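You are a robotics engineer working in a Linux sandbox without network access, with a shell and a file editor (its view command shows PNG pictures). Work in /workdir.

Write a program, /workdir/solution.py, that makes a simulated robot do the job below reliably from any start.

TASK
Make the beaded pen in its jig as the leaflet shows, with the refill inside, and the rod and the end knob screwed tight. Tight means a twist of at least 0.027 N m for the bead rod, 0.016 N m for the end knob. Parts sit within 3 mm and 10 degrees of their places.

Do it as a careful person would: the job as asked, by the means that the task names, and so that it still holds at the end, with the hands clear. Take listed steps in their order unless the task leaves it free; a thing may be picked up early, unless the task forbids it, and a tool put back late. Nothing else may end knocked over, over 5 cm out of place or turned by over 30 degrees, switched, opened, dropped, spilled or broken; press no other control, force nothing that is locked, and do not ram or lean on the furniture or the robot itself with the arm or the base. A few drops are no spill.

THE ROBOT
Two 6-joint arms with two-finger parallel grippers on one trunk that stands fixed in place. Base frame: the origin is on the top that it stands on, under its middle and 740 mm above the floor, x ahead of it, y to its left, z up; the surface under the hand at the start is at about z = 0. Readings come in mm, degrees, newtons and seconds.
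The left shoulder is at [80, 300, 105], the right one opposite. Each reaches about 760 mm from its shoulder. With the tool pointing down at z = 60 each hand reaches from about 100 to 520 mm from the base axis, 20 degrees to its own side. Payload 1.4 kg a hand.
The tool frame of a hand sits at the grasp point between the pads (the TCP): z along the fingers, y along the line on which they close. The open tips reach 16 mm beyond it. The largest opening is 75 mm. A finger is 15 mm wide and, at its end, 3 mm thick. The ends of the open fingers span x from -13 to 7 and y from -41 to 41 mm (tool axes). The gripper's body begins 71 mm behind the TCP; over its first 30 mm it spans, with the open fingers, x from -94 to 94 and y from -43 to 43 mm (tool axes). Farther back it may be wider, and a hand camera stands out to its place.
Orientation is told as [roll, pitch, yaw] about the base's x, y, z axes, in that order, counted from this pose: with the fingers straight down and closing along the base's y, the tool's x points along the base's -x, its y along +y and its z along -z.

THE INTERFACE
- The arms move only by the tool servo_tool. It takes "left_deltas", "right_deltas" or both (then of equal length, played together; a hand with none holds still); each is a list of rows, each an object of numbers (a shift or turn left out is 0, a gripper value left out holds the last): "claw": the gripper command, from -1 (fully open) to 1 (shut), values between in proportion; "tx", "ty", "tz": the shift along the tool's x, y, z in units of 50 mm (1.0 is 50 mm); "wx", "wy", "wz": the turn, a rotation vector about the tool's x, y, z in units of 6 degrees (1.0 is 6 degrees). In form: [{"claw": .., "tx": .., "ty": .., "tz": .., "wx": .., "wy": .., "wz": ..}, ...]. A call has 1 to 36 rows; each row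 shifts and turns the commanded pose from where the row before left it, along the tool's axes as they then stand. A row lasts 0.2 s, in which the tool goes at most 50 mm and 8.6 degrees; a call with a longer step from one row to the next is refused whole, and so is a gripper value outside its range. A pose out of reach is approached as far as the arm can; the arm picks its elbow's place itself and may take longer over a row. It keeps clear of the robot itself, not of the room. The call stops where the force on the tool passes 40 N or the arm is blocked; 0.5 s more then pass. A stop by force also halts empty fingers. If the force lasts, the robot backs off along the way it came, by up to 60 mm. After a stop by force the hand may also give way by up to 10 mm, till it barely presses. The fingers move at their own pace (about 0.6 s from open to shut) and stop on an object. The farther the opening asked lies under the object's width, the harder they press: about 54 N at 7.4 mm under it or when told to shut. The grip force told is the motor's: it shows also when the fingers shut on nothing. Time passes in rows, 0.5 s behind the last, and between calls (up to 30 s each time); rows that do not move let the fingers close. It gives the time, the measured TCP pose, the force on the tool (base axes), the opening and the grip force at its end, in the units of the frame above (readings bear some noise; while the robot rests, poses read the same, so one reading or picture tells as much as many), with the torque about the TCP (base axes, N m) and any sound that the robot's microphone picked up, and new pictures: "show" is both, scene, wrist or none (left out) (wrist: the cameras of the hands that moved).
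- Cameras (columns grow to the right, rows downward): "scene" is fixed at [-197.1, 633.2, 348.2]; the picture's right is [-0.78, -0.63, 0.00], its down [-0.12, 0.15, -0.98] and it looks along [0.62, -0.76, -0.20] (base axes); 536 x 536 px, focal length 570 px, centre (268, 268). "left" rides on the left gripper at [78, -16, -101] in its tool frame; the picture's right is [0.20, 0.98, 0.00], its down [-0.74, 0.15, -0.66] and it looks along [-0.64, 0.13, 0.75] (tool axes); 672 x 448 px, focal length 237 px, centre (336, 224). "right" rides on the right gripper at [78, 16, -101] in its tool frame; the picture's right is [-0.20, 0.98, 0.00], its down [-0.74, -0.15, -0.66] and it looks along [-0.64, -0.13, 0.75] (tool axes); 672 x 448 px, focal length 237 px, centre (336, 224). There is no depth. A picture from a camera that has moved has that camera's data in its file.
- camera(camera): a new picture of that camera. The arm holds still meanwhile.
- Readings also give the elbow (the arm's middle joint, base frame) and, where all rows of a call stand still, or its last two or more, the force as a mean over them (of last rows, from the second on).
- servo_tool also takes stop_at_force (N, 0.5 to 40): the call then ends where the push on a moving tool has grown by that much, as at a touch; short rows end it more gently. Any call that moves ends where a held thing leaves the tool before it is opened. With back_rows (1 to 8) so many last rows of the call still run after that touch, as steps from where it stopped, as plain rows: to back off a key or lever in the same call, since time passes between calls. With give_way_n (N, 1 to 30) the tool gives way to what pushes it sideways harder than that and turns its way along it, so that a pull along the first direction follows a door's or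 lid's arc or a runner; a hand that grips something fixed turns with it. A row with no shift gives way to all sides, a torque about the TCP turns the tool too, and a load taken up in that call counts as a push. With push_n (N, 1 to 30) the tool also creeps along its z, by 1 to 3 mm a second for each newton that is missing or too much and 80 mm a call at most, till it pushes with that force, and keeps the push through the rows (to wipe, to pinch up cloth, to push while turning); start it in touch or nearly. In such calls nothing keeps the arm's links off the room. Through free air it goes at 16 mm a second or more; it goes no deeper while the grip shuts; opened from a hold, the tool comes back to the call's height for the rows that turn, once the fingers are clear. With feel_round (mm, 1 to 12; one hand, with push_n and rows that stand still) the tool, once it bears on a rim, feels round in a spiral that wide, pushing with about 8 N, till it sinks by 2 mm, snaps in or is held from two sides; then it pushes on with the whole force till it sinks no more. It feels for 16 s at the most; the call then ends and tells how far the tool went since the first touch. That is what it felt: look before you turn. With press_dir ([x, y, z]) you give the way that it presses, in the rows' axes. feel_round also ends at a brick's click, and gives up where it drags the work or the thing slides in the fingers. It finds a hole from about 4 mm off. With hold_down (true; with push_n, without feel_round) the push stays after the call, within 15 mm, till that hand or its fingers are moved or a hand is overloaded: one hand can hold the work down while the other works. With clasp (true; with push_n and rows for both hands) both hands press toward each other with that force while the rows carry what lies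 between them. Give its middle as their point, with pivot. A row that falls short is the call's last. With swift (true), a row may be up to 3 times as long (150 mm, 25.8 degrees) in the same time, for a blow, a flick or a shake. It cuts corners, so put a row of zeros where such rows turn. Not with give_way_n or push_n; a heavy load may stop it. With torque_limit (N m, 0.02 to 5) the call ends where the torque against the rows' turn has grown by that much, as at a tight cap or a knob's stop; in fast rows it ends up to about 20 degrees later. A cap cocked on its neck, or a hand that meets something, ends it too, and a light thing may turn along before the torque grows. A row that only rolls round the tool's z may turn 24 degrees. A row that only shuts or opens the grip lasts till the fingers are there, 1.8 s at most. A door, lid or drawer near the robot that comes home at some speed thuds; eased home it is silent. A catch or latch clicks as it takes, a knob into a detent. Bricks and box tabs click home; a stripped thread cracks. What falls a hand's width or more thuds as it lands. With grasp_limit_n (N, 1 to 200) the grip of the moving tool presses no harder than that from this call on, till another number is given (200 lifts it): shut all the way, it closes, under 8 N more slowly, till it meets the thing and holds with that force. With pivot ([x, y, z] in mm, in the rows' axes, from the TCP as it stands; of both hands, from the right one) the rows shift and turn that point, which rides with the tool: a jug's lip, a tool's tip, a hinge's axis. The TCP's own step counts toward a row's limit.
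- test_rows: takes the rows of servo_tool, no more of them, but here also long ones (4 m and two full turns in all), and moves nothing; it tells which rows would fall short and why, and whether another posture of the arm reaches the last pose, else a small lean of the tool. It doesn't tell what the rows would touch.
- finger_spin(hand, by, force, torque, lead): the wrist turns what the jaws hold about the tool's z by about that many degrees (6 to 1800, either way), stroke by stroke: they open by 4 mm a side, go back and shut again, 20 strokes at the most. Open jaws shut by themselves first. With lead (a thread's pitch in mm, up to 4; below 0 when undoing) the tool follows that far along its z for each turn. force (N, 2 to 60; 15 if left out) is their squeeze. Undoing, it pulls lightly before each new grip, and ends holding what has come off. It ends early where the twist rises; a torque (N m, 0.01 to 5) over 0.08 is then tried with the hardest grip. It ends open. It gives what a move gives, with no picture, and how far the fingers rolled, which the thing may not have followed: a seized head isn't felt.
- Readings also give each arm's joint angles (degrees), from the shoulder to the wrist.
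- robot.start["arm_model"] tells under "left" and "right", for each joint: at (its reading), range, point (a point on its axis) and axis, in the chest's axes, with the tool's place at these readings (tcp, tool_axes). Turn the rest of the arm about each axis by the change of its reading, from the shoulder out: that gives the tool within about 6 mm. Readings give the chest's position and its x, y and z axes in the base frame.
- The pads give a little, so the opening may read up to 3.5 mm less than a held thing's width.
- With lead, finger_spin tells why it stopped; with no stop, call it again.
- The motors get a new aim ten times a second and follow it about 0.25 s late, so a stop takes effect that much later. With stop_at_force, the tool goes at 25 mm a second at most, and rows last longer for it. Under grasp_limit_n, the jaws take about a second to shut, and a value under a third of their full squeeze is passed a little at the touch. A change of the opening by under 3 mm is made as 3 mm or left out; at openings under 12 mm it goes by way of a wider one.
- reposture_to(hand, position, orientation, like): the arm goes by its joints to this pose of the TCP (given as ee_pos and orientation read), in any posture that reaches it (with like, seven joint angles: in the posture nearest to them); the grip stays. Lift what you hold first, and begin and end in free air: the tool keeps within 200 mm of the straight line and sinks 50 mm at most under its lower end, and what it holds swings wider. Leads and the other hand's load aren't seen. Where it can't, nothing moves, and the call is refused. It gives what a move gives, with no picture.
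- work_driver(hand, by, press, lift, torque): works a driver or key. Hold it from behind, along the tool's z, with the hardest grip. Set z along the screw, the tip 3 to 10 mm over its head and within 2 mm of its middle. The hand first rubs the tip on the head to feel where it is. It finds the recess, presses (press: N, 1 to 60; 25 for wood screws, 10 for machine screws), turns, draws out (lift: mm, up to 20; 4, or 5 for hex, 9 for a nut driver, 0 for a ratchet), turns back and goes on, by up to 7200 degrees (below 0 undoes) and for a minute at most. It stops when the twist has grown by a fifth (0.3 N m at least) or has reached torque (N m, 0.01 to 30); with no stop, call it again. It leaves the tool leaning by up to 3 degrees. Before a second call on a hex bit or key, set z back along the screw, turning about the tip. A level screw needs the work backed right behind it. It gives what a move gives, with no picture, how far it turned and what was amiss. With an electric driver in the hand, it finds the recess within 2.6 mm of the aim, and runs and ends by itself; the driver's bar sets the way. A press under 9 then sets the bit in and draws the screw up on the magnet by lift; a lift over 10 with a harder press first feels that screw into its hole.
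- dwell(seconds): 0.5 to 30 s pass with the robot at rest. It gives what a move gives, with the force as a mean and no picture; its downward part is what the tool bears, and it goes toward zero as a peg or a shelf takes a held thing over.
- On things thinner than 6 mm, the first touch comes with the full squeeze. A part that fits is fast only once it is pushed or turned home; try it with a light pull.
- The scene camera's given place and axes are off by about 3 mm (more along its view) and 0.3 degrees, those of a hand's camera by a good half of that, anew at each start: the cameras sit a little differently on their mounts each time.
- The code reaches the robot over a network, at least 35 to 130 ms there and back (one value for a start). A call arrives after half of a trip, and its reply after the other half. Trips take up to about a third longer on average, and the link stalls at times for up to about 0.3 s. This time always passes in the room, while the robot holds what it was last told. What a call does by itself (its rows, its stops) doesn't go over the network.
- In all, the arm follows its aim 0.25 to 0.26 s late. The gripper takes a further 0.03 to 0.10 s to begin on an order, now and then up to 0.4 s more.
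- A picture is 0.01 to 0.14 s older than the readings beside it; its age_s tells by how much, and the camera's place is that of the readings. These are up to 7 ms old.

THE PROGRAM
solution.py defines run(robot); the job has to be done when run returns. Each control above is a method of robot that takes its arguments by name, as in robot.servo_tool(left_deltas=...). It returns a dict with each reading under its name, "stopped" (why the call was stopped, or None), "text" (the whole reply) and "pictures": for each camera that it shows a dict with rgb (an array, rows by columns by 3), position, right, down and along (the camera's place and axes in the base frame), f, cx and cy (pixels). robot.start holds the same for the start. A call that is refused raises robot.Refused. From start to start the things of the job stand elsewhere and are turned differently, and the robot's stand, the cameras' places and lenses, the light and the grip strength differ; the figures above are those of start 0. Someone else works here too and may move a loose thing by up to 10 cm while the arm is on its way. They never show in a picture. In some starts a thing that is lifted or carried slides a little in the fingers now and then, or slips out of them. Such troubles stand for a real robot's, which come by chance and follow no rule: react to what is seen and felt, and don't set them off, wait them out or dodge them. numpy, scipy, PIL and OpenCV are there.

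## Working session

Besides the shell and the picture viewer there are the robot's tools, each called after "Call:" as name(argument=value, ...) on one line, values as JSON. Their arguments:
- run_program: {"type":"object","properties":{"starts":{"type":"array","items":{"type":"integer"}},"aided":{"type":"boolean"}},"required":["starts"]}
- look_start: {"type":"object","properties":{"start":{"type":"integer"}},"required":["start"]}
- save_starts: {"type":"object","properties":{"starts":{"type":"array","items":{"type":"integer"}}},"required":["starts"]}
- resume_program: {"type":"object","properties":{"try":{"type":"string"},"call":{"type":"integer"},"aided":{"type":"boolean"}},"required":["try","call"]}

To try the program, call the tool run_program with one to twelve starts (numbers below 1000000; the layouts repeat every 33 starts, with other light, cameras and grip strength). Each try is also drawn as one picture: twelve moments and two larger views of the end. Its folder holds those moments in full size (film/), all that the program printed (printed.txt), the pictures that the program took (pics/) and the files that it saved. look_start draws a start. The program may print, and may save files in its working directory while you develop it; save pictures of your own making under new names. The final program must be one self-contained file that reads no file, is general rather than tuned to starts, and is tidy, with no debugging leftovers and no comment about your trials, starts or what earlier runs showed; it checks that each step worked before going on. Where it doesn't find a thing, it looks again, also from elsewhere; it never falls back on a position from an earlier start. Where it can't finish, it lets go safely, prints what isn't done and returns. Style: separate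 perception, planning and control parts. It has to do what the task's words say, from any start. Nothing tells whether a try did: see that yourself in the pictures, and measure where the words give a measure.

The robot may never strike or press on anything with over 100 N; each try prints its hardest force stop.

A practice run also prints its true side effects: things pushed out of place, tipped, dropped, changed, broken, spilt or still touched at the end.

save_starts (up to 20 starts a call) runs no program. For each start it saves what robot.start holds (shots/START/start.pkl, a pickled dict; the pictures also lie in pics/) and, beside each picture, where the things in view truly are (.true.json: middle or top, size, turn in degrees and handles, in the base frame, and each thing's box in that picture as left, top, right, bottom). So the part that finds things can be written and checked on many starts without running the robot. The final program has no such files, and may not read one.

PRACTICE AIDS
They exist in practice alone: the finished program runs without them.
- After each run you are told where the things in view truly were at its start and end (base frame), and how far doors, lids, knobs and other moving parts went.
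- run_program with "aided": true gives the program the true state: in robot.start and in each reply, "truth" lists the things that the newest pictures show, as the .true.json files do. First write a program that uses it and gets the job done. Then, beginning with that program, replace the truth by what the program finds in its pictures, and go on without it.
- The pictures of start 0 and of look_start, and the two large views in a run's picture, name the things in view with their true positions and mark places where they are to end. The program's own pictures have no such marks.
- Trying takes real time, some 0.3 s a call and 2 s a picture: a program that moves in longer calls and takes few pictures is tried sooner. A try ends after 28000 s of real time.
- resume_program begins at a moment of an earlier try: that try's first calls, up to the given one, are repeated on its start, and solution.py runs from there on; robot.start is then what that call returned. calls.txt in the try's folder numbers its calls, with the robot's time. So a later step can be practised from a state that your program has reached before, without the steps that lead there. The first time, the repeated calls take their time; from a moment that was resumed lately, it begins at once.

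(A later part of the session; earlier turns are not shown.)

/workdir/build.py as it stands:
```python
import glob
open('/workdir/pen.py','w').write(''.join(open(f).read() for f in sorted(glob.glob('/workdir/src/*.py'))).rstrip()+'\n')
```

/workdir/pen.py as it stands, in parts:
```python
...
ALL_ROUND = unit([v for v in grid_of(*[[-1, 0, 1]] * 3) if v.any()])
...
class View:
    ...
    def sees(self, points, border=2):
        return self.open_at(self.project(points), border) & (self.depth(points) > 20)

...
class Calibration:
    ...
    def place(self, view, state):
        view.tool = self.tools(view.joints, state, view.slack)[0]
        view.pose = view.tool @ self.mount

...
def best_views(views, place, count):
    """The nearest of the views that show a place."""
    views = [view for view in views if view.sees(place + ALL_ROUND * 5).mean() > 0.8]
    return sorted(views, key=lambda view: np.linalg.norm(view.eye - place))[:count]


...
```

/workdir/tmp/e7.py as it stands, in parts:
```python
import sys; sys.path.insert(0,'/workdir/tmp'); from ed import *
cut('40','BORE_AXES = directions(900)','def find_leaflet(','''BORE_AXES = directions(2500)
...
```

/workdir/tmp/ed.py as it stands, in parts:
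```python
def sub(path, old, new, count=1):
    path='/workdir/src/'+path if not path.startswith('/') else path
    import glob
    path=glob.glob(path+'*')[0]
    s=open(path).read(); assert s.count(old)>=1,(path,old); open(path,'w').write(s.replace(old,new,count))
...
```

```bash
cd /workdir && cat src/55_grasps.py; cat lab.py; cat tmp/s.sh
```

```text
# ======================================================================================
# Planning: grasps, holds and viewpoints
# ======================================================================================

GRIP_SPOT = np.array([1.5, 0.0, 11.0])  # the place between the pads at which parts are held
TIP_ROUNDING = 0.6  # the fingers' corners are round, so they stop short of the model's by this much
WIDE_OPEN, NEARLY_SHUT = 75.0, 14.0
HOVER = 50.0  # how far back a hand stands before it closes in on a part
ENTRY_GAP = 2.5  # how far above the pen a part is lined up


@dataclass
class Seat:
    """Where a part's origin comes down: it starts at entry and may drop the last of the way to end."""
    entry: np.ndarray
    end: np.ndarray
    drop: float = 0.0
    axis: np.ndarray = field(default_factory=UP.copy)


@dataclass
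class Hold:
    """How a hand presents its load at a seat, and how far short of the end it has to let go."""
    score: float
    azimuth: float
    short: float


@dataclass
class Grasp:
    """How a hand takes a part: the pose and opening at the part, and the part's pose in the hand."""
    score: float
    arm: object
    tool: np.ndarray
    opening: float
    load: Part


def presenting(load, point, azimuths, axis=UP):
    """Tool poses that stand a held part at a point along an axis, with the hand turned to some azimuths."""
    upright = swing(FINGERS_DOWN @ load.axis, UP) @ FINGERS_DOWN
    rotations = swing(UP, axis) @ turn(np.multiply.outer(azimuths, UP)) @ upright
    return frame(rotations, point - rotations @ load.place)


def lean_of(tools):
    return np.degrees(np.arccos(np.clip(-tools[..., 2, 2], -1, 1)))


def askew(arm, tools, place):
    """By how much a hand is turned from pointing straight out at a place."""
    return np.abs(wrap(azimuth_of(-tools[..., :3, 0] + tools[..., :3, 2]) - arm.outward(place)))


def hold_options(arm, loads, seat):
    """For each load and each of some azimuths: how well the arm can reach a seat, or minus infinity."""
    offsets = np.arange(-105, 106, 15)
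    azimuths = arm.outward(seat.end) + offsets
    tools = np.array([presenting(load, seat.entry, azimuths, seat.axis) for load in loads])
    joints, reached = arm.solve(tools, 3.0)
    spare = np.where(reached, arm.chain.spare(joints), -np.inf).reshape(tools.shape[:2])
    strain = 0.02 * askew(arm, tools, seat.end) + 0.05 * np.abs(lean_of(tools) - 24)
    return azimuths, 0.2 * np.minimum(spare, 10) - strain


def plan_hold(scene, arm, load, seat, ignore=None):
    """The best way for an arm to bring its load down on a seat and draw back from it, or None."""
    azimuths, (scores,) = hold_options(arm, [load], seat)
    length = np.linalg.norm(seat.entry - seat.end)
    shorts = np.linspace(length, 0, int(length / 1.5) + 2)
    rooms = [Room(scene, arm, load.shape.width + gap, ignore=ignore, alone=True) for gap in (0, 7)]
    best = None
    for index in np.argsort(-scores)[:min(5, np.isfinite(scores).sum())]:
        if best and best.score > scores[index]:
            break
        bottom = presenting(load, seat.end, azimuths[index], seat.axis)
        joints, good = arm.solve(shifted(bottom, np.outer(shorts / length, seat.entry - seat.end)))
        for fine, floor, coarse in (room.gaps(joints) for room in rooms):
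            good &= (fine > 0.3) & (floor > 0) & (coarse > 5)
        short = shorts[np.cumprod(good).sum() - 1]
        score = scores[index] - 0.04 * short
        if good[0] and short <= seat.drop and (best is None or score > best.score):
            best = Hold(score, azimuths[index], short)
    return best


def hand_turns(azimuths, leans, rolls=0.0):
    """Tool rotations with the fingers leaning towards azimuths, and rolled to the side."""
    turns = [turn(np.outer(angles, axis)) for angles, axis in ((azimuths, UP), (rolls, [1, 0, 0]), (leans, [0, -1, 0]))]
    return turns[0] @ turns[1] @ turns[2] @ FINGERS_DOWN


def odd_turns(outward, count):
    """Tool rotations at random, over all that an arm may manage at the table."""
    random = np.random.default_rng(0)
    return hand_turns(outward + random.uniform(-120, 120, count), random.uniform(-40, 70, count), random.normal(0, 18, count))


def tip_clearance(tools, opening):
    """How far the fingertips stay above the table and the boards."""
    corners = np.vstack(hand_pieces(opening)[:2]) @ np.swapaxes(tools[..., :3, :3], -1, -2) + tools[..., None, :3, 3]
    return (corners[..., 2] - surface_under(corners)).min(-1) + TIP_ROUNDING


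def grasp_poses(part, rotations, heights, edges):
    """Tool poses that hold a part at heights along it: as deep between the pads as what it lies on allows.

    The edges tell how far the hold moves across the pads as it moves out to the fingertips.
    """
    spots = GRIP_SPOT + np.linspace(0, 1, 8)[:, None, None] * (np.outer(edges, [1, 0, 0]) + [0, 0, 3.5])
    tools = frame(rotations, part.at(heights[:, None]) - np.einsum("nab,snb->sna", rotations, spots))
    clearance = np.min([tip_clearance(tools, part.shape.width + gap) for gap in (0, 5)], 0)
    depth = np.where(clearance[-1] > 0, (clearance > 0).argmax(0), -1), np.arange(len(rotations))
    return shifted(tools[depth], np.outer(np.clip(-clearance[depth], 0, 1.5), UP))


def plain_grasps(arm, part):
    """Tool poses, and heights on the part, for grasps with the fingers side by side."""
    azimuths, heights = arm.outward(part.place) + np.arange(-105, 106, 15), [part.shape.grip]
    if abs(part.axis[2]) < 0.99:
        azimuths, heights = np.r_[azimuths, azimuth_of(part.axis) + np.array([0, 180])], part.shape.grips
    across = np.abs(np.array([heading(azimuth + 90) for azimuth in azimuths]) @ part.axis) <= part.shape.askew + 0.09
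    azimuths, leans, heights = grid_of(azimuths[across], np.arange(-30, 46, 5), heights).T
    return grasp_poses(part, hand_turns(azimuths, leans), heights, np.clip(leans / 10, -4, 2.5)), heights


def odd_grasps(arm, part, count=1500):
    """Tool poses, and heights on the part, for grasps of any lean and roll."""
    rotations, random = odd_turns(arm.outward(part.place), count), np.random.default_rng(1)
    closing = rotations[:, :, 1]
    along = (closing @ part.axis)[:, None]
    allowed = np.clip(along, -part.shape.askew - 0.05, part.shape.askew + 0.05)
    rotations = swing(closing, unit(closing - along * part.axis) * np.sqrt(1 - allowed ** 2) + allowed * part.axis) @ rotations
    heights = random.choice(part.shape.grips, count)
    return grasp_poses(part, rotations, heights, random.uniform(-4.5, 3, count)), heights


def sight_gaps(eyes, place, things):
    """How far the lines from a place towards some cameras pass by some balls, in their first few centimetres."""
    lines = place + unit(eyes - place)[:, None] * np.arange(10, 70, 4)[:, None]
    return ball_gaps(np.pad(lines, ((0, 0), (0, 0), (0, 1))), things)


def grasp_options(scene, arm, part, kind):
    """The grasps of some kind with which an arm can come at a part, shut on it and lift it."""
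    tools, heights = kind(arm, part)
    things = Room(scene, arm, 0, ignore=part).things
    keep = tip_clearance(tools, part.shape.width + 5) > -0.1
    keep &= (hand_gaps(tools, part.shape.width + 5, things).T > [0.8, 4]).all(1)
    if not keep.any():
        return []
    tools, heights = tools[keep], heights[keep]
    stages = np.array([tools, shifted(tools, -HOVER * tools[:, :3, 2]), shifted(tools, 40 * UP)])
    joints, reached = arm.solve(stages)
    keep = reached.reshape(3, -1).all(0)
    if not keep.any():
        return []
    joints, tools, heights = joints.reshape(3, -1, 6)[:, keep], tools[keep], heights[keep]
    ease = 0.1 * np.minimum(arm.chain.spare(joints).min(0), 10) - 0.01 * askew(arm, tools, part.place)
    ease -= 2 * np.abs(tools[:, :3, 1] @ part.axis) + 2 * np.abs(tools[:, 2, 1])
    ease -= 0.04 * np.abs(heights - part.shape.grip) + 0.01 * np.linalg.norm(part.place - arm.foot)
    ease += 0.4 * np.minimum(sight_gaps((tools @ arm.calibration.mount)[:, :3, 3], part.at(part.shape.grip), things), 4)
    shut = np.array([Room(scene, arm, part.shape.width, ignore=part, alone=True).gaps(stage) for stage in joints[::2]])
    openings, scores = part.shape.width + np.array([12, 8, 5]), []
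    for opening in openings:
        room = Room(scene, arm, opening, alone=True)
        fine, floor, coarse = np.concatenate([[room.gaps(stage) for stage in joints[:2]], shut]).min(0)
        score = ease + np.minimum(fine, 4) + 0.3 * np.minimum(coarse, 12) + 0.01 * opening
        scores.append(np.where((fine > 0.8) & (floor > -TIP_ROUNDING - 0.1) & (coarse > 4), score, -np.inf))
    grasps = []
    for tool, score, opening in zip(tools, np.max(scores, 0), openings[np.argmax(scores, 0)]):
        load = part.moved(np.linalg.inv(tool))
        for sign in (1, -1) if part.shape.either_way_up else (1,):
            if np.isfinite(score) and (sign * load.axis[2] < 0.1 or not part.shape.either_way_up):
                grasps.append(Grasp(score, arm, tool, opening, replace(load, axis=sign * load.axis)))
    return sorted(grasps, key=lambda grasp: -grasp.score)[:300]


def choose_grasp(scene, part, grasps, seat):
    """Of some grasps of one arm, the best from which the part can be brought to a seat, or None."""
    if not grasps:
        return None
    keys = np.round([np.r_[80 * grasp.load.axis, grasp.load.place / 10] for grasp in grasps])
    _, first, kinds = np.unique(keys, axis=0, return_index=True, return_inverse=True)
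    reach = hold_options(grasps[0].arm, [grasps[index].load for index in first], seat)[1].max(1)
    scores = np.array([grasp.score for grasp in grasps]) + reach[kinds.ravel()]
    best, tried = None, set()
    for index in np.argsort(-scores)[:np.isfinite(scores).sum()]:
        grasp, kind = grasps[index], kinds.ravel()[index]
        if len(tried) > 12 or best and best.score > scores[index]:
            break
        hold = None if kind in tried else plan_hold(scene, grasp.arm, grasp.load, seat, part)
        tried.add(kind)
        if hold and (best is None or grasp.score + hold.score > best.score):
            best = replace(grasp, score=grasp.score + hold.score)
    return best


def pen_seat(step):
    """The seat of a step on the pen; what is not screwed on may slide down the last of the way."""
    end, drop = (step.loose_height, 1.5) if step.thread else (step.height + 1, 40.0)
    return Seat((step.top + ENTRY_GAP - step.shape.foot) * UP, end * UP, drop)


def table_seats(scene, arm, shape, tilts, ignore=None):
    """Seats on bare table for a part at each of some tilts, at places that lie handy for an arm."""
    spots = grid_of(np.arange(-160, 81, 20), np.arange(-340, 341, 20), [0])
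    things = np.vstack([FIXTURES] + [part.balls() for part in scene.things() if part is not ignore])
    gaps = ball_gaps(np.pad(spots, ((0, 0), (0, 1)))[:, None], things) * (surface_under(spots) == 0)
    spots = spots[gaps >= min(30 + shape.height / 2, 0.8 * gaps.max())]
    own, other = (np.linalg.norm((spots - foot)[:, :2], axis=1) for foot in (arm.foot, arm.other.foot))
    for tilt in tilts:
        for azimuth in (0, 180, 90, 270) if tilt else (0,):
            for reach in (290, 230):
                spot = spots[np.argmin(np.abs(own - reach) + 0.3 * other)]
                axis = turn(tilt * heading(arm.outward(spot) + azimuth + 90)) @ UP
                end = resting(shape, spot - (shape.foot + shape.height / 2) * axis, axis, 0.0)
                yield Seat(end.place + 30 * UP, end.place, 3.0, axis)


def plan_pick(scene, arms, part, seat, kinds=(plain_grasps, odd_grasps)):
    """The best grasp from which a part can go straight to a seat, or None."""
    for kind in kinds:
        grasps = [choose_grasp(scene, part, grasp_options(scene, arm, part, kind), seat) for arm in arms]
        if any(grasps):
            return max(filter(None, grasps), key=lambda grasp: grasp.score)
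    return None


def plan_relay(scene, arms, part, seat):
    """A grasp and a seat on the table from which a part that lies awkwardly can go on to its seat, or None."""
    others = replace(scene, parts=[thing for thing in scene.parts if thing is not part])
    for kind in (plain_grasps, odd_grasps):
        options = [(arm, grasp_options(scene, arm, part, kind)[:60]) for arm in arms]
        for tilt in part.shape.tilts:
            for arm, grasps in options:
                for stop in table_seats(scene, arm, part.shape, [tilt], part):
                    grasp = choose_grasp(scene, part, grasps, stop)
                    laid = settled(Part(part.shape, stop.end, stop.axis))
                    if grasp and plan_pick(others, arms, laid, seat, [plain_grasps]):
                        return grasp, stop
    return None


def free_ways(scene, part, length):
    """The directions in which a part can slide some way unhindered, and how roomy it lies there."""
    ways = np.array([heading(azimuth) for azimuth in range(0, 360, 15)])
    things = np.vstack([FIXTURES] + [thing.balls() for thing in scene.things() if thing is not part])
    gaps = [ball_gaps(carried(frame(position=share * length * ways), part.balls()), things)
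            for share in np.linspace(0, 1, 7)]
    ends = part.at(part.shape.grip) + length * ways
    room = np.min([gaps[-1], scene.leaflet.distance(ends) / 2, np.linalg.norm(ends[:, :2], axis=1) / 2], 0)
    free = (np.min(gaps, 0) > np.minimum(gaps[0], 1) - 1) & (surface_under(ends) <= surface_under(part.place))
    return ways[free], room[free]


def plan_shove(scene, arms, part, length=25.0):
    """An arm, and two poses between which its shut fingertips shove a part to a freer place, or None."""
    ways, room = free_ways(scene, part, length)
    middle, best = part.at(part.shape.grip), (-np.inf, None)
    for arm in arms if len(ways) else ():
        rotations = odd_turns(arm.outward(middle), 2500)
        way = np.arange(len(rotations)) % len(ways)
        lead, tip = part.shape.width / 2 + 13, [0.5, 0, 16]
        tools = frame(rotations, middle - rotations @ tip)
        line = np.array([shifted(tools, run * ways[way]) for run in np.linspace(-lead, length - lead + 8, 6)])
        rise = 1.5 - tip_clearance(line, 0).min(0)
        line = shifted(line, np.outer(rise, UP))
        stages = np.concatenate([shifted(line[:1], -HOVER * rotations[:, :, 2]), line,
                                 shifted(line[-1:], -HOVER * rotations[:, :, 2])])
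        things = Room(scene, arm, 0, ignore=part).things
        keep = (rise < max(part.shape.width / 2 - 3, 2.5)) & (hand_gaps(line[0], 0, part.balls())[0] > 1.5)
        for stage in stages:
            keep[keep] = (hand_gaps(stage[keep], 0, things).T > [1.5, 5]).all(1)
        if not keep.any():
            continue
        joints, reached = arm.solve(stages[:, keep])
        fine, _, coarse = np.reshape(Room(scene, arm, 0, ignore=part, alone=True).gaps(joints), (3, len(stages), -1)).min(1)
        score = 0.2 * room[way[keep]] + np.minimum(fine, 4) + 0.3 * np.minimum(coarse, 12)
        score += 3 * np.abs((rotations[:, :, 1] * ways[way]).sum(1))[keep] - 0.03 * lean_of(tools[keep])
        score[~reached.reshape(len(stages), -1).all(0) | (coarse < 5)] = -np.inf
        if score.max() > best[0]:
            best = score.max(), (arm, *line[[0, -1]][:, keep][:, score.argmax()])
    return best[1]


def settled(part):
    """A part as it comes to rest when it is let go: a little tilt rights itself."""
    return resting(part.shape, part.place, UP) if angle_between(part.axis, UP) < 45 else part


def viewpoints(arm, place, distances, leans, pixels):
    """Motor angles from which a place shows at one of some spots of the picture, counted in focal lengths.

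    Also tells the camera's places, and its distances from the place along its axis.
    """
    azimuth, lean, distance, index = grid_of(arm.outward(place) + np.arange(-75, 76, 15), leans, distances,
                                             range(len(pixels))).T
    sights = unit(np.pad(pixels, ((0, 0), (0, 1)), constant_values=1))[index.astype(int)] * distance[:, None]
    rotations = hand_turns(azimuth, lean)
    tools = frame(rotations, place - np.einsum("nab,nb->na", rotations, to_world(arm.calibration.mount, sights)))
    joints, reached = arm.solve(tools, 3.0)
    return joints[reached], (tools[reached] @ arm.calibration.mount)[:, :3, 3], sights[reached, 2]


def plan_look(scene, arm, place, earlier):
    """A score and motor angles (or None) for a close look at a place on the table, from another side than before."""
    joints, eyes, _ = viewpoints(arm, place, (170, 210, 260), (-20, -10, 0, 10, 20), [(0, -0.3), (0, -0.65)])
    if not len(joints):
        return -np.inf, None
    rays = unit(eyes - place)
    news = np.min([np.linalg.norm(rays - unit(eye - place), axis=1) for eye in earlier] + [np.full(len(rays), 0.8)], 0)
    score = news - np.linalg.norm(eyes - place, axis=1) / 300 + 0.3 * rays[:, 2]
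    room = Room(scene, arm, WIDE_OPEN, alone=True)
    score += 0.1 * np.minimum(sight_gaps(eyes, place, room.things[room.things[:, 2] > SLEEVE_TOP]), 5)
    score[room.gap(joints) < 20] = -np.inf
    return score.max(), joints[score.argmax()] if np.isfinite(score.max()) else None


def plan_overview(scene, arm, place, azimuth, lean):
    """Motor angles for a pose of the survey, raised as far as the pen calls for, or None."""
    for rise in (0, 30, 60):
        joints = arm.posed(np.add(place, rise * UP), azimuth, lean + rise / 5)
        if arm.chain.spare(joints) > 2 and Room(scene, arm, WIDE_OPEN).gap(joints)[0] > 20:
            return joints
    return None


def plan_watch(scene, arm, holder, way):
    """Motor angles from which an arm sees the other one's load well, and is out of the way it will take.

    It looks past its shut fingers, with the side of the picture, which lets it stand close by.
    """
    load = holder.load.moved(holder.tool)
    place = load.at(load.shape.foot)
    joints, eyes, depths = viewpoints(arm, place, (170, 200, 230, 270), (15, 25, 35, 45),
                                      grid_of((-1.05, -0.7, 0.7, 1.05), (-0.3, 0.1)))
    if not len(joints):
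        return None
    rim = to_world(holder.load.pose, load.shape.points[load.shape.points[:, 2] < load.shape.foot + 20][::5])
    lines = rim[:, None] + unit(to_local(holder.tool, eyes)[:, None] - rim)[:, :, None] * np.arange(3, 90, 6)[:, None]
    beside = np.abs(lines) * [0, 1, 0] + lines * [1, 0, 1] - [0, holder.opening / 2, 0]
    seen = 1 - (np.min([solid.distance(beside) for solid in FINGER_SOLIDS], 0) < 1.5).any(-1).mean(-1)
    own = unit((to_world(holder.tool, holder.calibration.mount[:3, 3]) - place)[:2])
    rays = unit(eyes - place)
    crossing = np.abs(rays[:, 0] * own[1] - rays[:, 1] * own[0])
    score = np.minimum(seen, 0.6) * np.minimum(crossing, 0.85) / depths
    score *= np.clip(rays[:, 2] / 0.4, 0, 1) ** 0.5  # from above, the plain table is the background
    room = Room(scene, arm, NEARLY_SHUT)
    room.robot = np.vstack([holder.balls(holder.solve(shifted(holder.tool, way))[0][0]), room.robot])
    score[room.gap(joints) < 12] = 0
    return joints[score.argmax()] if score.max() > 0 else None


def plan_side_look(scene, arm, place):
    """Motor angles for a close and nearly level look at a place on the pen, or None."""
    joints, eyes, depths = viewpoints(arm, place, (170, 200, 230, 270), (15, 25, 35, 45),
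                                      grid_of((-1.05, -0.7, 0.7, 1.05), (-0.3, 0.1)))
    if not len(joints):
        return None
    score = (1 - np.abs(unit(eyes - place)[:, 2] - 0.25)) / depths * (Room(scene, arm, NEARLY_SHUT).gap(joints) > 15)
    return joints[score.argmax()] if score.max() > 0 else None


def plan_strokes(scene, arms, step):
    """The arm, and its poses along a clockwise arc about the pen, with which a part is best screwed on."""
    plans, offsets = [], np.arange(60, -61, -3)
    for arm in arms:
        room = Room(scene, arm, step.shape.width + 9, alone=True)
        for lean in (15, 25, 35, 45):
            grip = (step.height + step.shape.grip - 1) * UP
            tools = np.array([tool_pose(grip, arm.outward(grip) + offset, lean, GRIP_SPOT) for offset in offsets])
            good = np.ones(len(tools), bool)
            for stage in (tools, [arm.stand_off(tool) for tool in tools]):
                joints, reached = arm.solve(stage, 3.0)
                good &= reached & (room.gaps(joints)[2] > 8)
            runs = [run[good[run]] for run in np.split(np.arange(len(good)), np.flatnonzero(~good))]
            run = max(runs, key=len)
            plans.append((len(run) - 0.2 * abs(lean - 25) - 0.01 * np.linalg.norm(arm.foot), arm, tools[run]))
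    _, arm, tools = max(plans, key=lambda plan: plan[0])
    if len(tools) < 10:
        raise Trouble("no arm can turn the %s on the pen" % step.shape.name)
    return arm, tools
"""dev helpers around pen.py"""
import sys,os,pickle,time,glob; sys.path.insert(0,'/workdir')
import pen
from pen import *
np.set_printoptions(precision=2,suppress=True,linewidth=220)
SHAPES={s.name:s for s in (TEAL,PURPLE,PINK,YELLOW,OTHER,SPACER,KNOB,ROD,REFILL)}
def _shape(n): return SHAPES[n]
Shape.__reduce_ex__=lambda s,p:(_shape,(s.name,)) if SHAPES.get(s.name) is s else object.__reduce_ex__(s,p)
def _vget(v):
    d=dict(v.__dict__); d['rgb']=v.rgb.astype(np.uint8); d['hidden']=np.packbits(v.hidden); return d
def _vset(v,d):
    v.__dict__.update(d); v.rgb=v.rgb.astype(np.float32); v.hidden=np.unpackbits(d['hidden']).reshape(v.rgb.shape[:2])
def _vcopy(v):
    w=View.__new__(View); w.__dict__.update(v.__dict__); return w
View.__getstate__=_vget; View.__setstate__=_vset; View.__copy__=_vcopy
T0=time.time(); LIMIT=[1000]
class Tap:
    """counts calls, keeps the truth"""
    def __init__(s,robot):
        s._r=robot; s.start=dict(robot.start); s.Refused=robot.Refused; s.n=0; s.truth=robot.start.get('truth'); s.last=robot.start; s.O=None
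        rod=[t for t in things(s.truth) if t['name']=='bead rod']
        if rod: s.O=np.round((np.array(rod[0]['centre'])*[1,1,0]-[0,200,0])/10)*10
    def __getattr__(s,k):
        if k.startswith('_'): raise AttributeError(k)
        f=getattr(s._r,k)
        def g(**kw):
            if s.n>LIMIT[0]: raise SystemExit('call guard')
            r=f(**kw); s.n+=1
            if r.get('truth'): s.truth=r['truth']
            if k!='camera':
                s.last=r
                odd=[l for l in r['text'].split('\n') if not l.startswith(('t:','left_','right_','chest ','left joints allow','right joints allow'))]
                if odd or r.get('stopped'): print('   [%d] %s'%(s.n,' | '.join(odd).replace('; the commanded pose is now the measured one','')[:200]))
            return r
        return g
    def __getstate__(s): return {'n':s.n,'truth':s.truth,'O':s.O,'start0':{k:v for k,v in s.__dict__.get('start',{}).items() if k!='pictures'}}
    def __setstate__(s,d): s.__dict__.update(d)
def things(t):
    if isinstance(t,dict):
        if 'things' in t: return t['things']
        return [x for v in t.values() for x in things(v)]
    return list(t or [])
KEEP=[True]
_look=Arm.look
def look(s):
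    T=s.tool; v=_look(s); v.side=s.side; v.load=s.load; v.other=(s.other.tool,s.other.opening,s.other.load); v.opening=s.opening; v.pen=s.scene.pen; v.base=s.scene.base; v.n=s.robot.n; v.truth=s.robot.truth; v.O=s.robot.O
    v.jump=pose_error(v.tool,T)
    if KEEP[0]:
        os.makedirs('views',exist_ok=True); pickle.dump(v,open('views/%03d_%s.pkl'%(s.robot.n,s.side[0]),'wb'))
    return v
Arm.look=look
def rundir(run): return glob.glob('/workdir/runs/%s*'%run)[0]
def load_view(p): return pickle.load(open(p,'rb'))
def views(run,pat=''): return [load_view(p) for p in sorted(glob.glob(rundir(run)+'/views/%s*.pkl'%pat))]
def rect(v,c,w,h,res=12,axis=UP,lines=5,label='',parts=()):
    """picture on the plane through c that holds axis and faces the camera"""
    c=np.array(c,float); n=v.eye-c; u=unit(np.cross(axis,n))
    X,Z=np.meshgrid(np.arange(-w,w,1/res),np.arange(h,-h,-1/res))
    im=np.clip(v.sample(v.project(c+X[...,None]*u+Z[...,None]*axis))*1.3,0,255).astype(np.uint8).copy()
    nn=np.cross(u,axis)
    for part in parts:
        for pc in part.shape.pieces:
            P,px,_=outline(v,part,pc); r=v.ray(px); q=v.eye+r*(((c-v.eye)@nn)/(r@nn))[:,None]-c
            for a,o in zip(q,v.open_at(px)): cv2.circle(im,(int((a@u+w)*res),int((h-a@axis)*res)),0,(0,255,0) if o else (255,0,0),-1)
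    if lines:
      for x in range(-(w//lines)*lines,w,lines): cv2.line(im,(int((x+w)*res),0),(int((x+w)*res),8 if x else 20),(0,255,255),1)
      for z in range(int(np.ceil((c[2]-h)/lines))*lines,int(c[2]+h),lines):
        y=int((h-(z-c[2]))*res); cv2.line(im,(0,y),(12,y),(0,255,255),1); cv2.putText(im,str(z),(14,y+4),0,0.4,(0,255,255),1)
    cv2.putText(im,label+' el%.0f'%(90-angle_between(n,UP)),(40,34),0,0.45,(255,255,255),1)
    return im
def tr(R,*names):
    print('   TRUE',' | '.join('%s %s y%d t%d'%(t['name'],(np.array(t['centre'])-R.O).astype(int),t['yaw'],t['tilt']) for t in things(R.truth) if any(n in t['name'] for n in names)))
def save(job,*x):
    pickle.dump((job,)+x,open('state_%d.pkl'%job.robot.n,'wb')); print('state',job.robot.n)
def restore(robot,run,n):
    x=pickle.load(open(rundir(run)+'/state_%d.pkl'%n,'rb')); R=x[0].robot; R._r=robot
    if robot: R.start=robot.start; R.Refused=robot.Refused; R.last=robot.start
    return x
_send=Arm.send
VERB=[1.5]
def send(self,rows,**o):
    aim=self.aim; ok=_send(self,rows,**o); d=self.joints-aim
    if np.abs(d).max()>VERB[0]: print('   [%d] %s off aim'%(self.robot.n,self.side),d,'rows',len(rows),'F',self.reading[self.side+'_ft_force'])
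    return ok
Arm.send=send
_settle=Arm.settle
def settle(s,*a,**k):
    n=s.robot.n; m=_settle(s,*a,**k); print('   settle x%d'%(s.robot.n-n),m); return m
Arm.settle=settle
_sight=Job.sight
def sight(s,arm):
    l0=arm.load; r=_sight(s,arm); l=arm.load.moved(arm.tool); f=l.at(l.shape.foot); p=s.on_pen(f[2])
    print('   [%d] sight inhand'%s.robot.n,arm.load.place-l0.place,'%.1fdeg'%angle_between(arm.load.axis,l0.axis),'foot',f,'off',(f-p)[:2],'pen tilt %.1f'%angle_between(s.pen_axis,UP),'' if r else 'NOPEN'); return r
Job.sight=sight
def wrap_method(cls,name,after=None,before=None):
    f=getattr(cls,name)
    def g(s,*a,**k):
        if before: before(s,*a,**k)
        r=f(s,*a,**k)
        if after: after(s,r,*a,**k)
        return r
    setattr(cls,name,g)
def desc(p): return '%s %s%s'%(p.shape.name[:6],p.place.round(1),'' if p.axis[2]>.999 else ' t%.0f/%.0f'%(angle_between(p.axis,UP),azimuth_of(p.axis)))
TN={'teal bead':TEAL,'purple bead':PURPLE,'pink bead':PINK,'yellow bead':YELLOW,'white bead':OTHER,'orange bead':OTHER,'spacer bead':SPACER,'end knob':KNOB}
def compare(job,T):
    R=job.robot
    if R.O is None: return
    out=[]; ps=[p for p in job.scene.parts if p.shape not in(ROD,REFILL)]
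    for t in T:
        if t['name'] not in TN: continue
        c=np.array(t['centre'])-R.O; p=min(ps,key=lambda p:np.linalg.norm(p.place-c),default=None)
        if p is None or np.linalg.norm(p.place-c)>6: out.append('MISSED %s %s'%(t['name'],c)); continue
        ps.remove(p); a=angle_between(p.axis,UP); da=min(abs(a-t['tilt']),abs(180-a-t['tilt']) if p.shape.either_way_up else 999)
        if p.shape is not TN[t['name']] or np.linalg.norm(p.place-c)>2.2 or da>8: out.append('OFF %s %s t%d as %s'%(t['name'],c,t['tilt'],desc(p)))
    print('survey',out,'extra',[desc(p) for p in ps])
SEEN={}
def all_truth(s,v):
    for t in things(s.robot.truth):
        if not any(k[0]==t['name'] and np.linalg.norm(np.subtract(k[1],t['centre']))<4 for k in SEEN): SEEN[t['name'],tuple(t['centre'])]=t
wrap_method(Arm,'snap',all_truth)
def _cal(s,r,arm):
    print('screws',arm.side,[v.screws for v in ALL[-1]],'mounts',len(arm.mounts),np.std(arm.mounts,0) if arm.mounts else '')
    pickle.dump((ALL[-1],arm.calibration),open('survey_%s.pkl'%arm.side,'wb'))
ALL=[]
wrap_method(Calibration,'begin',None,lambda s,v:ALL.append(v))
wrap_method(Bench,'calibrate',_cal)
wrap_method(Bench,'survey',lambda s,r:(compare(s,list(SEEN.values())),save(s)))
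wrap_method(Job,'pick',lambda s,a,g,p:print('   grip %.1f %.0fN'%(a.opening,a.reading[a.side+'_grip_force']),a.load.place),lambda s,g,p:print('[%d] PICK'%s.robot.n,desc(p),g.arm.side,'%.1f lean %.0f open %.0f'%(g.score,lean_of(g.tool),g.opening)))
wrap_method(Job,'height_on_pen',lambda s,h,st,v:print('   [%d] height'%s.robot.n,h and round(h-st.height,2)))
wrap_method(Bench,'note',None,lambda s,ps:s.robot.n>36 and print('   [%d] note'%s.robot.n,[desc(p) for p in ps]))
for n in('search','examine','put_down','recover','relay','screw'):
    wrap_method(Job,n,None,lambda s,*a,n=n:print('[%d] %s'%(s.robot.n,n.upper())))
#!/bin/bash
# short digest of runs
for d in /workdir/runs/$1*; do echo "== $d"; grep -v "^   settle\|sight inhand\|^   grip\|off aim\|^state\|RECOVER" $d/log.txt | cut -c1-170 | awk '/ height /{printf " h%s", $3; next} /PICK/{printf "\n%s",$0; next} {printf "\n%s",$0}'; echo; done
```

```bash
cd /workdir && cat tmp/ed.py && cp -r src tmp/src_ctx7a && python3 - <<'E'
import sys; sys.path.insert(0,'/workdir/tmp')
from ed import *
sub('40','''    """The nearest of the views that show a place."""
    views = [view for view in views if view.sees(place + ALL_ROUND * 5).mean() > 0.8]
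    return sorted(views, key=lambda view: np.linalg.norm(view.eye - place))[:count]
''','''    """The nearest of the views that show a place, or else of those that show it in part."""
    shares = [view.sees(place + ALL_ROUND * 5).mean() for view in views]
    least = 0.8 if max(shares, default=0) > 0.8 else 0.3
    views = [view for view, share in zip(views, shares) if share > least]
    return sorted(views, key=lambda view: np.linalg.norm(view.eye - place))[:count]
''')
E
python3 build.py; awk 'length>120{print FILENAME":"FNR": "length}' src/*.py; python3 -m pyflakes pen.py 2>&1 | head; df -h /workdir | tail -1; du -sh runs
```

```text
def sub(path, old, new, count=1):
    path='/workdir/src/'+path if not path.startswith('/') else path
    import glob
    path=glob.glob(path+'*')[0]
    s=open(path).read(); assert s.count(old)>=1,(path,old); open(path,'w').write(s.replace(old,new,count))
def cut(path, start, end, new):
    import glob
    path=glob.glob('/workdir/src/'+path+'*')[0]
    s=open(path).read(); a=s.index(start); b=s.index(end,a) if end else len(s); open(path,'w').write(s[:a]+new+s[b:])
src/40_parts.py:157: 122
src/40_parts.py:269: 121
src/55_grasps.py:96: 126
src/55_grasps.py:133: 127
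src/55_grasps.py:278: 124
src/70_job.py:44: 122
src/70_job.py:60: 122
src/70_job.py:271: 123
python3.13: No module named pyflakes
/dev/vda        252G  8.7G   73G  11% /
7.1G	runs
```

Call:
run_program(starts=[34,38,40,41,43,44,46,47,49,50], aided=true)

```text
start 34: the program ran to its end; ended at 1144 s after 624 calls; force stops 0; side effects: none; picture: runs/036_start34/film.png
truly, at the start (base frame, mm): ink refill middle [289.0, 105.0, 39.0], turned -90.0 degrees; teal bead middle [164.0, -331.0, 7.0], turned 73.0 degrees; spacer bead middle [286.0, -228.0, 11.0], turned -99.0 degrees; pink bead middle [429.0, -180.0, 10.0], turned 73.0 degrees; spacer bead middle [299.0, -296.0, 11.0], turned -109.0 degrees; yellow bead middle [163.0, -85.0, 7.0], turned -5.0 degrees; spacer bead middle [254.0, -256.0, 11.0], turned -76.0 degrees; purple bead middle [270.0, 23.0, 7.0], turned -97.0 degrees; bead rod middle [290.0, 150.0, 58.0], turned -90.0 degrees; end knob middle [434.0, -23.0, 7.0], turned 162.0 degrees; white bead middle [335.0, -305.0, 24.0], turned -90.0 degrees; orange bead middle [290.0, -260.0, 24.0], turned -90.0 degrees; leaflet middle [584.0, -154.0, 133.0], turned -93.0 degrees; pen barrel middle [290.0, -50.0, 44.0], turned -90.0 degrees
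truly, at the end (base frame, mm): teal bead middle [290.0, -50.0, 97.0], turned 56.0 degrees; spacer bead middle [290.0, -50.0, 131.0], turned -137.0 degrees; pink bead middle [290.0, -50.0, 119.0], turned 102.0 degrees; spacer bead middle [290.0, -50.0, 107.0], turned -113.0 degrees; yellow bead middle [290.0, -50.0, 141.0], turned -30.0 degrees; spacer bead middle [290.0, -50.0, 151.0], turned -43.0 degrees; purple bead middle [290.0, -50.0, 160.0], turned -99.0 degrees; bead rod middle [290.0, -50.0, 124.0], turned -115.0 degrees; end knob middle [290.0, -50.0, 175.0], turned -178.0 degrees; orange bead middle [290.0, -260.0, 24.0], turned -90.0 degrees; white bead middle [335.0, -305.0, 24.0], turned -90.0 degrees; pen barrel middle [290.0, -50.0, 44.0], turned -97.0 degrees; leaflet middle [584.0, -154.0, 133.0], turned -93.0 degrees
The pen is complete.

start 38: the program ran to its end; ended at 1177 s after 638 calls; force stops 0; side effects: none; picture: runs/036_start38/film.png
truly, at the start (base frame, mm): ink refill middle [339.0, 205.0, 39.0], turned -90.0 degrees; teal bead middle [466.0, 9.0, 7.0], turned -55.0 degrees; spacer bead middle [306.0, -131.0, 11.0], turned -109.0 degrees; pink bead middle [446.0, -74.0, 10.0], turned -155.0 degrees; spacer bead middle [351.0, -196.0, 11.0], turned -80.0 degrees; yellow bead middle [400.0, 247.0, 7.0], turned 63.0 degrees; spacer bead middle [375.0, -161.0, 11.0], turned -65.0 degrees; purple bead middle [200.0, -138.0, 7.0], turned -49.0 degrees; bead rod middle [340.0, 250.0, 58.0], turned -90.0 degrees; end knob middle [333.0, -41.0, 7.0], turned 12.0 degrees; white bead middle [385.0, -205.0, 24.0], turned -90.0 degrees; orange bead middle [340.0, -160.0, 24.0], turned -90.0 degrees; pen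 barrel middle [340.0, 50.0, 44.0], turned -90.0 degrees; leaflet middle [613.0, 40.0, 133.0], turned -89.0 degrees
truly, at the end (base frame, mm): teal bead middle [340.0, 50.0, 97.0], turned -46.0 degrees; spacer bead middle [340.0, 50.0, 107.0], turned -26.0 degrees; pink bead middle [340.0, 50.0, 119.0], turned -137.0 degrees; spacer bead middle [340.0, 50.0, 131.0], turned -70.0 degrees; yellow bead middle [340.0, 50.0, 141.0], turned 63.0 degrees; spacer bead middle [340.0, 50.0, 151.0], turned -27.0 degrees; purple bead middle [340.0, 50.0, 160.0], turned -28.0 degrees; bead rod middle [340.0, 50.0, 124.0], turned -128.0 degrees; end knob middle [340.0, 50.0, 175.0], turned 26.0 degrees; white bead middle [385.0, -205.0, 24.0], turned -90.0 degrees; orange bead middle [340.0, -160.0, 24.0], turned -90.0 degrees
The pen is complete.

start 40: the program ran to its end; ended at 1090 s after 586 calls; force stops 0; side effects: none; picture: runs/036_start40/film.png
truly, at the start (base frame, mm): ink refill middle [339.0, 305.0, 39.0], turned -90.0 degrees; teal bead middle [267.0, 119.0, 7.0], turned -124.0 degrees; spacer bead middle [309.0, -12.0, 11.0], turned -88.0 degrees; pink bead middle [442.0, 164.0, 10.0], turned 41.0 degrees; spacer bead middle [307.0, -95.0, 11.0], turned -98.0 degrees; yellow bead middle [247.0, 20.0, 7.0], turned 67.0 degrees; spacer bead middle [294.0, -48.0, 11.0], turned -103.0 degrees; purple bead middle [431.0, 306.0, 7.0], turned 103.0 degrees; bead rod middle [340.0, 350.0, 58.0], turned -90.0 degrees; end knob middle [242.0, 381.0, 7.0], turned 147.0 degrees; pen barrel middle [340.0, 150.0, 44.0], turned -90.0 degrees; white bead middle [385.0, -105.0, 24.0], turned -90.0 degrees; orange bead middle [340.0,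 -60.0, 24.0], turned -90.0 degrees; leaflet middle [611.0, 28.0, 133.0], turned -81.0 degrees
truly, at the end (base frame, mm): teal bead middle [340.0, 150.0, 97.0], turned -112.0 degrees; spacer bead middle [340.0, 150.0, 107.0], turned -143.0 degrees; pink bead middle [340.0, 150.0, 119.0], turned -169.0 degrees; spacer bead middle [340.0, 150.0, 131.0], turned -69.0 degrees; yellow bead middle [340.0, 150.0, 141.0], turned 115.0 degrees; spacer bead middle [340.0, 150.0, 151.0], turned -58.0 degrees; purple bead middle [340.0, 150.0, 160.0], turned -176.0 degrees; bead rod middle [340.0, 150.0, 124.0], turned -136.0 degrees; end knob middle [340.0, 150.0, 175.0], turned 120.0 degrees; pen barrel middle [340.0, 150.0, 44.0], turned -96.0 degrees; white bead middle [385.0, -105.0, 24.0], turned -90.0 degrees; orange bead middle [340.0, -60.0, 24.0], turned -90.0 degrees
The pen is complete.

start 41: the program ran to its end; ended at 1048 s after 566 calls; force stops 0; side effects: none; picture: runs/036_start41/film.png
truly, at the start (base frame, mm): ink refill middle [339.0, 205.0, 39.0], turned -90.0 degrees; teal bead middle [483.0, -60.0, 7.0], turned 4.0 degrees; spacer bead middle [351.0, -119.0, 11.0], turned -88.0 degrees; pink bead middle [271.0, 19.0, 10.0], turned -48.0 degrees; spacer bead middle [315.0, -192.0, 11.0], turned -82.0 degrees; yellow bead middle [434.0, 199.0, 7.0], turned 6.0 degrees; spacer bead middle [303.0, -148.0, 11.0], turned -105.0 degrees; purple bead middle [466.0, -213.0, 7.0], turned 49.0 degrees; bead rod middle [340.0, 250.0, 58.0], turned -90.0 degrees; end knob middle [372.0, -37.0, 7.0], turned 19.0 degrees; white bead middle [385.0, -205.0, 24.0], turned -90.0 degrees; orange bead middle [340.0, -160.0, 24.0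], turned -90.0 degrees; pen barrel middle [340.0, 50.0, 44.0], turned -90.0 degrees; leaflet middle [645.0, 12.0, 133.0], turned -81.0 degrees
truly, at the end (base frame, mm): teal bead middle [340.0, 50.0, 97.0], turned 26.0 degrees; spacer bead middle [340.0, 50.0, 151.0], turned -21.0 degrees; pink bead middle [340.0, 49.0, 119.0], turned -43.0 degrees; spacer bead middle [340.0, 50.0, 107.0], turned -65.0 degrees; yellow bead middle [340.0, 50.0, 141.0], turned -27.0 degrees; spacer bead middle [340.0, 50.0, 131.0], turned -114.0 degrees; purple bead middle [340.0, 50.0, 160.0], turned 76.0 degrees; bead rod middle [340.0, 50.0, 124.0], turned -126.0 degrees; end knob middle [340.0, 50.0, 175.0], turned 21.0 degrees; white bead middle [385.0, -205.0, 24.0], turned -90.0 degrees; orange bead middle [340.0, -160.0, 24.0], turned -90.0 degrees
The pen is complete.

start 43: the program ran to its end; ended at 1012 s after 561 calls; force stops 0; side effects: none; picture: runs/036_start43/film.png
truly, at the start (base frame, mm): ink refill middle [339.0, 155.0, 39.0], turned -90.0 degrees; teal bead middle [235.0, -247.0, 7.0], turned -171.0 degrees; spacer bead middle [321.0, -180.0, 11.0], turned -90.0 degrees; pink bead middle [389.0, 121.0, 10.0], turned -110.0 degrees; spacer bead middle [299.0, -243.0, 11.0], turned -102.0 degrees; yellow bead middle [422.0, -158.0, 7.0], turned 54.0 degrees; spacer bead middle [353.0, -170.0, 11.0], turned -78.0 degrees; purple bead middle [443.0, -67.0, 7.0], turned -76.0 degrees; bead rod middle [340.0, 200.0, 58.0], turned -90.0 degrees; end knob middle [310.0, -24.0, 15.0], turned -131.0 degrees; white bead middle [385.0, -255.0, 24.0], turned -90.0 degrees; orange bead middle [340.0, -210.0, 24.0], turned -90.0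 degrees; pen barrel middle [340.0, 0.0, 44.0], turned -90.0 degrees; leaflet middle [592.0, -17.0, 133.0], turned -89.0 degrees
truly, at the end (base frame, mm): teal bead middle [340.0, 0.0, 97.0], turned -161.0 degrees; spacer bead middle [340.0, 0.0, 107.0], turned -73.0 degrees; pink bead middle [340.0, 0.0, 119.0], turned -134.0 degrees; spacer bead middle [340.0, 0.0, 131.0], turned -135.0 degrees; yellow bead middle [340.0, 0.0, 141.0], turned 87.0 degrees; spacer bead middle [340.0, 0.0, 151.0], turned 19.0 degrees; purple bead middle [340.0, 0.0, 160.0], turned -81.0 degrees; bead rod middle [340.0, 0.0, 124.0], turned -126.0 degrees; end knob middle [340.0, 0.0, 175.0], turned -139.0 degrees; orange bead middle [340.0, -210.0, 24.0], turned -90.0 degrees; white bead middle [385.0, -255.0, 24.0], turned -90.0 degrees; pen barrel middle [340.0, 0.0, 44.0], turned -97.0 degrees
The pen is complete.

start 44: the program ran to its end; ended at 1035 s after 546 calls; force stops 0; side effects: none; picture: runs/036_start44/film.png
truly, at the start (base frame, mm): ink refill middle [339.0, 105.0, 39.0], turned -90.0 degrees; teal bead middle [270.0, -173.0, 7.0], turned -163.0 degrees; spacer bead middle [307.0, -227.0, 11.0], turned -88.0 degrees; pink bead middle [347.0, -396.0, 10.0], turned -81.0 degrees; spacer bead middle [328.0, -305.0, 11.0], turned -70.0 degrees; yellow bead middle [408.0, 114.0, 7.0], turned 137.0 degrees; spacer bead middle [294.0, -294.0, 11.0], turned -82.0 degrees; purple bead middle [216.0, -279.0, 7.0], turned -8.0 degrees; bead rod middle [340.0, 150.0, 58.0], turned -90.0 degrees; end knob middle [480.0, -17.0, 7.0], turned 118.0 degrees; white bead middle [385.0, -305.0, 24.0], turned -90.0 degrees; orange bead middle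 [340.0, -260.0, 24.0], turned -90.0 degrees; pen barrel middle [340.0, -50.0, 44.0], turned -90.0 degrees; leaflet middle [636.0, 43.0, 133.0], turned -92.0 degrees
truly, at the end (base frame, mm): teal bead middle [340.0, -50.0, 97.0], turned 156.0 degrees; spacer bead middle [340.0, -50.0, 107.0], turned -28.0 degrees; pink bead middle [340.0, -50.0, 119.0], turned -27.0 degrees; spacer bead middle [340.0, -50.0, 131.0], turned -30.0 degrees; yellow bead middle [340.0, -50.0, 141.0], turned 107.0 degrees; spacer bead middle [340.0, -50.0, 151.0], turned -128.0 degrees; purple bead middle [340.0, -50.0, 160.0], turned 64.0 degrees; bead rod middle [340.0, -50.0, 124.0], turned -120.0 degrees; end knob middle [340.0, -50.0, 175.0], turned 105.0 degrees; orange bead middle [340.0, -260.0, 24.0], turned -90.0 degrees; white bead middle [385.0, -305.0, 24.0], turned -90.0 degrees; pen barrel middle [340.0, -50.0, 44.0], turned -97.0 degrees
The pen is complete.

start 46: the program ran to its end; ended at 1092 s after 608 calls; force stops 0; side effects: none; picture: runs/036_start46/film.png
truly, at the start (base frame, mm): teal bead middle [207.0, -265.0, 7.0], turned -39.0 degrees; spacer bead middle [328.0, -139.0, 11.0], turned -104.0 degrees; pink bead middle [384.0, 2.0, 10.0], turned 26.0 degrees; spacer bead middle [265.0, -194.0, 11.0], turned -86.0 degrees; yellow bead middle [203.0, -111.0, 7.0], turned -8.0 degrees; spacer bead middle [261.0, -127.0, 11.0], turned -97.0 degrees; purple bead middle [341.0, -60.0, 7.0], turned 31.0 degrees; bead rod middle [290.0, 250.0, 58.0], turned -90.0 degrees; end knob middle [279.0, 144.0, 7.0], turned -32.0 degrees; white bead middle [335.0, -205.0, 24.0], turned -90.0 degrees; orange bead middle [290.0,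 -160.0, 24.0], turned -90.0 degrees; pen barrel middle [290.0, 50.0, 44.0], turned -90.0 degrees; leaflet middle [581.0, 13.0, 133.0], turned -74.0 degrees
truly, at the end (base frame, mm): teal bead middle [290.0, 50.0, 97.0], turned 46.0 degrees; spacer bead middle [290.0, 50.0, 151.0], turned -135.0 degrees; pink bead middle [290.0, 50.0, 119.0], turned 28.0 degrees; spacer bead middle [290.0, 50.0, 107.0], turned -39.0 degrees; yellow bead middle [290.0, 50.0, 141.0], turned 68.0 degrees; spacer bead middle [290.0, 50.0, 131.0], turned -42.0 degrees; purple bead middle [290.0, 50.0, 160.0], turned 44.0 degrees; bead rod middle [290.0, 50.0, 124.0], turned -133.0 degrees; end knob middle [290.0, 50.0, 175.0], turned -48.0 degrees; white bead middle [335.0, -205.0, 24.0], turned -90.0 degrees; orange bead middle [290.0, -160.0, 24.0], turned -90.0 degrees; pen barrel middle [290.0, 50.0, 44.0], turned -96.0 degrees
The pen is complete.

start 47: the program ran to its end; ended at 1037 s after 574 calls; force stops 0; side effects: none; picture: runs/036_start47/film.png
truly, at the start (base frame, mm): ink refill middle [339.0, 155.0, 39.0], turned -90.0 degrees; teal bead middle [396.0, -290.0, 7.0], turned 140.0 degrees; pink bead middle [285.0, 26.0, 10.0], turned -9.0 degrees; spacer bead middle [311.0, -247.0, 11.0], turned -108.0 degrees; spacer bead middle [375.0, -212.0, 14.0], turned -88.0 degrees; bead rod middle [340.0, 200.0, 58.0], turned -90.0 degrees; end knob middle [448.0, 190.0, 7.0], turned -50.0 degrees; white bead middle [385.0, -255.0, 24.0], turned -90.0 degrees; orange bead middle [340.0, -210.0, 24.0], turned -90.0 degrees; leaflet middle [620.0, 28.0, 133.0], turned -105.0 degrees
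truly, at the end (base frame, mm): teal bead middle [340.0, 0.0, 97.0], turned -91.0 degrees; spacer bead middle [339.0, 0.0, 131.0], turned -74.0 degrees; pink bead middle [339.0, 0.0, 119.0], turned -57.0 degrees; spacer bead middle [340.0, 0.0, 107.0], turned -62.0 degrees; yellow bead middle [340.0, 0.0, 141.0], turned -147.0 degrees; spacer bead middle [340.0, 0.0, 151.0], turned -171.0 degrees; purple bead middle [340.0, 0.0, 160.0], turned -72.0 degrees; bead rod middle [340.0, 0.0, 124.0], turned -126.0 degrees; end knob middle [340.0, 0.0, 175.0], turned -89.0 degrees; orange bead middle [340.0, -210.0, 24.0], turned -90.0 degrees; white bead middle [385.0, -255.0, 24.0], turned -90.0 degrees; pen barrel middle [340.0, 0.0, 44.0], turned -97.0 degrees
The pen is complete.

start 49: the program ran to its end; ended at 1065 s after 576 calls; force stops 0; side effects: none; picture: runs/036_start49/film.png
truly, at the start (base frame, mm): teal bead middle [396.0, -84.0, 7.0], turned -57.0 degrees; spacer bead middle [331.0, -146.0, 11.0], turned -97.0 degrees; pink bead middle [381.0, -196.0, 10.0], turned -30.0 degrees; spacer bead middle [256.0, -204.0, 11.0], turned -91.0 degrees; spacer bead middle [250.0, -169.0, 11.0], turned -98.0 degrees; purple bead middle [361.0, 47.0, 7.0], turned -89.0 degrees; bead rod middle [290.0, 250.0, 58.0], turned -90.0 degrees; white bead middle [335.0, -205.0, 24.0], turned -90.0 degrees; orange bead middle [290.0, -160.0, 24.0], turned -90.0 degrees; leaflet middle [594.0, 40.0, 133.0], turned -91.0 degrees
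truly, at the end (base frame, mm): teal bead middle [290.0, 50.0, 97.0], turned -33.0 degrees; spacer bead middle [290.0, 50.0, 107.0], turned -135.0 degrees; pink bead middle [290.0, 50.0, 119.0], turned -11.0 degrees; spacer bead middle [290.0, 50.0, 151.0], turned -10.0 degrees; yellow bead middle [290.0, 50.0, 141.0], turned 174.0 degrees; spacer bead middle [290.0, 50.0, 131.0], turned -167.0 degrees; purple bead middle [290.0, 50.0, 160.0], turned -56.0 degrees; bead rod middle [290.0, 50.0, 124.0], turned -131.0 degrees; end knob middle [290.0, 50.0, 175.0], turned 24.0 degrees; white bead middle [335.0, -205.0, 24.0], turned -90.0 degrees; orange bead middle [290.0, -160.0, 24.0], turned -90.0 degrees; pen barrel middle [290.0, 50.0, 44.0], turned -97.0 degrees
The pen is complete.

start 50: the program ran to its end; ended at 1100 s after 614 calls; force stops 0; side effects: none; picture: runs/036_start50/film.png
truly, at the start (base frame, mm): ink refill middle [339.0, 155.0, 39.0], turned -90.0 degrees; spacer bead middle [355.0, -169.0, 11.0], turned -102.0 degrees; pink bead middle [456.0, -37.0, 10.0], turned -126.0 degrees; spacer bead middle [313.0, -169.0, 11.0], turned -62.0 degrees; spacer bead middle [324.0, -258.0, 11.0], turned -91.0 degrees; purple bead middle [307.0, 100.0, 7.0], turned -18.0 degrees; bead rod middle [340.0, 200.0, 58.0], turned -90.0 degrees; end knob middle [219.0, 116.0, 7.0], turned -133.0 degrees; white bead middle [385.0, -255.0, 24.0], turned -90.0 degrees; orange bead middle [340.0, -210.0, 24.0], turned -90.0 degrees; pen barrel middle [340.0, 0.0, 44.0], turned -90.0 degrees; leaflet middle [635.0, 54.0, 133.0], turned -101.0 degrees
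truly, at the end (base frame, mm): teal bead middle [340.0, 0.0, 97.0], turned -120.0 degrees; spacer bead middle [340.0, 0.0, 151.0], turned -68.0 degrees; pink bead middle [340.0, 0.0, 119.0], turned -115.0 degrees; spacer bead middle [340.0, 0.0, 107.0], turned -42.0 degrees; yellow bead middle [340.0, 0.0, 141.0], turned 118.0 degrees; spacer bead middle [340.0, 0.0, 131.0], turned -54.0 degrees; purple bead middle [340.0, 0.0, 160.0], turned -24.0 degrees; bead rod middle [340.0, 0.0, 124.0], turned -126.0 degrees; end knob middle [340.0, 0.0, 175.0], turned -135.0 degrees; orange bead middle [340.0, -210.0, 24.0], turned -90.0 degrees; white bead middle [385.0, -255.0, 24.0], turned -90.0 degrees; pen barrel middle [340.0, 0.0, 44.0], turned -97.0 degrees
The pen is complete.
```

```bash
cd /workdir; tail -70 tmp/mem.log | awk 'NR%8==0'; for d in runs/036_*; do echo "== $d: $(grep -c Trying $d/log.txt) retries; $(grep '^survey' $d/log.txt | cut -c1-200)"; grep -h "Trying\|SEARCH\|RELAY\|SHOVE\|PUT_DOWN\|EXAMINE\|slip\|left the\|real " $d/log.txt | cut -c1-150; done
```

```text
03:50:24 2082 1902 0.97
03:58:24 1947 2037 0.79
04:06:24 2056 1928 0.01
04:14:24 375 3609 0.04
== runs/036_start34: 3 retries; survey [] extra []
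Trying again, as the teal bead cannot go on the pen as it is held.
[194] PUT_DOWN
Trying again, as the teal bead is not where it was.
[201] SEARCH
[447] EXAMINE
Trying again, as the fingers did not shut on the end knob.
[455] SEARCH
real 1683 s
== runs/036_start38: 3 retries; survey [] extra []
[260] EXAMINE
[345] EXAMINE
Trying again, as the yellow bead does not show in the fingers.
Trying again, as the yellow bead does not show in the fingers.
Trying again, as the yellow bead does not show in the fingers.
[378] PUT_DOWN
[384] EXAMINE
real 1744 s
== runs/036_start40: 1 retries; survey [] extra []
[227] EXAMINE
   [373] heard: thud | stopped in row 9 (left hand): the held thing left the tool
Trying again, as the left arm was stopped on its way.
[374] SEARCH
[382] EXAMINE
real 1664 s
== runs/036_start41: 0 retries; survey [] extra []
real 1650 s
== runs/036_start43: 1 retries; survey [] extra []
Trying again, as the purple bead did not go on.
real 1730 s
== runs/036_start44: 0 retries; survey [] extra []
real 1579 s
== runs/036_start46: 0 retries; survey [] extra []
real 1663 s
== runs/036_start47: 0 retries; survey [] extra []
[356] EXAMINE
real 1595 s
== runs/036_start49: 1 retries; survey [] extra []
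Trying again, as the spacer bead does not show in the fingers.
real 1625 s
== runs/036_start50: 1 retries; survey [] extra []
Trying again, as the end knob did not go on.
real 1675 s
```

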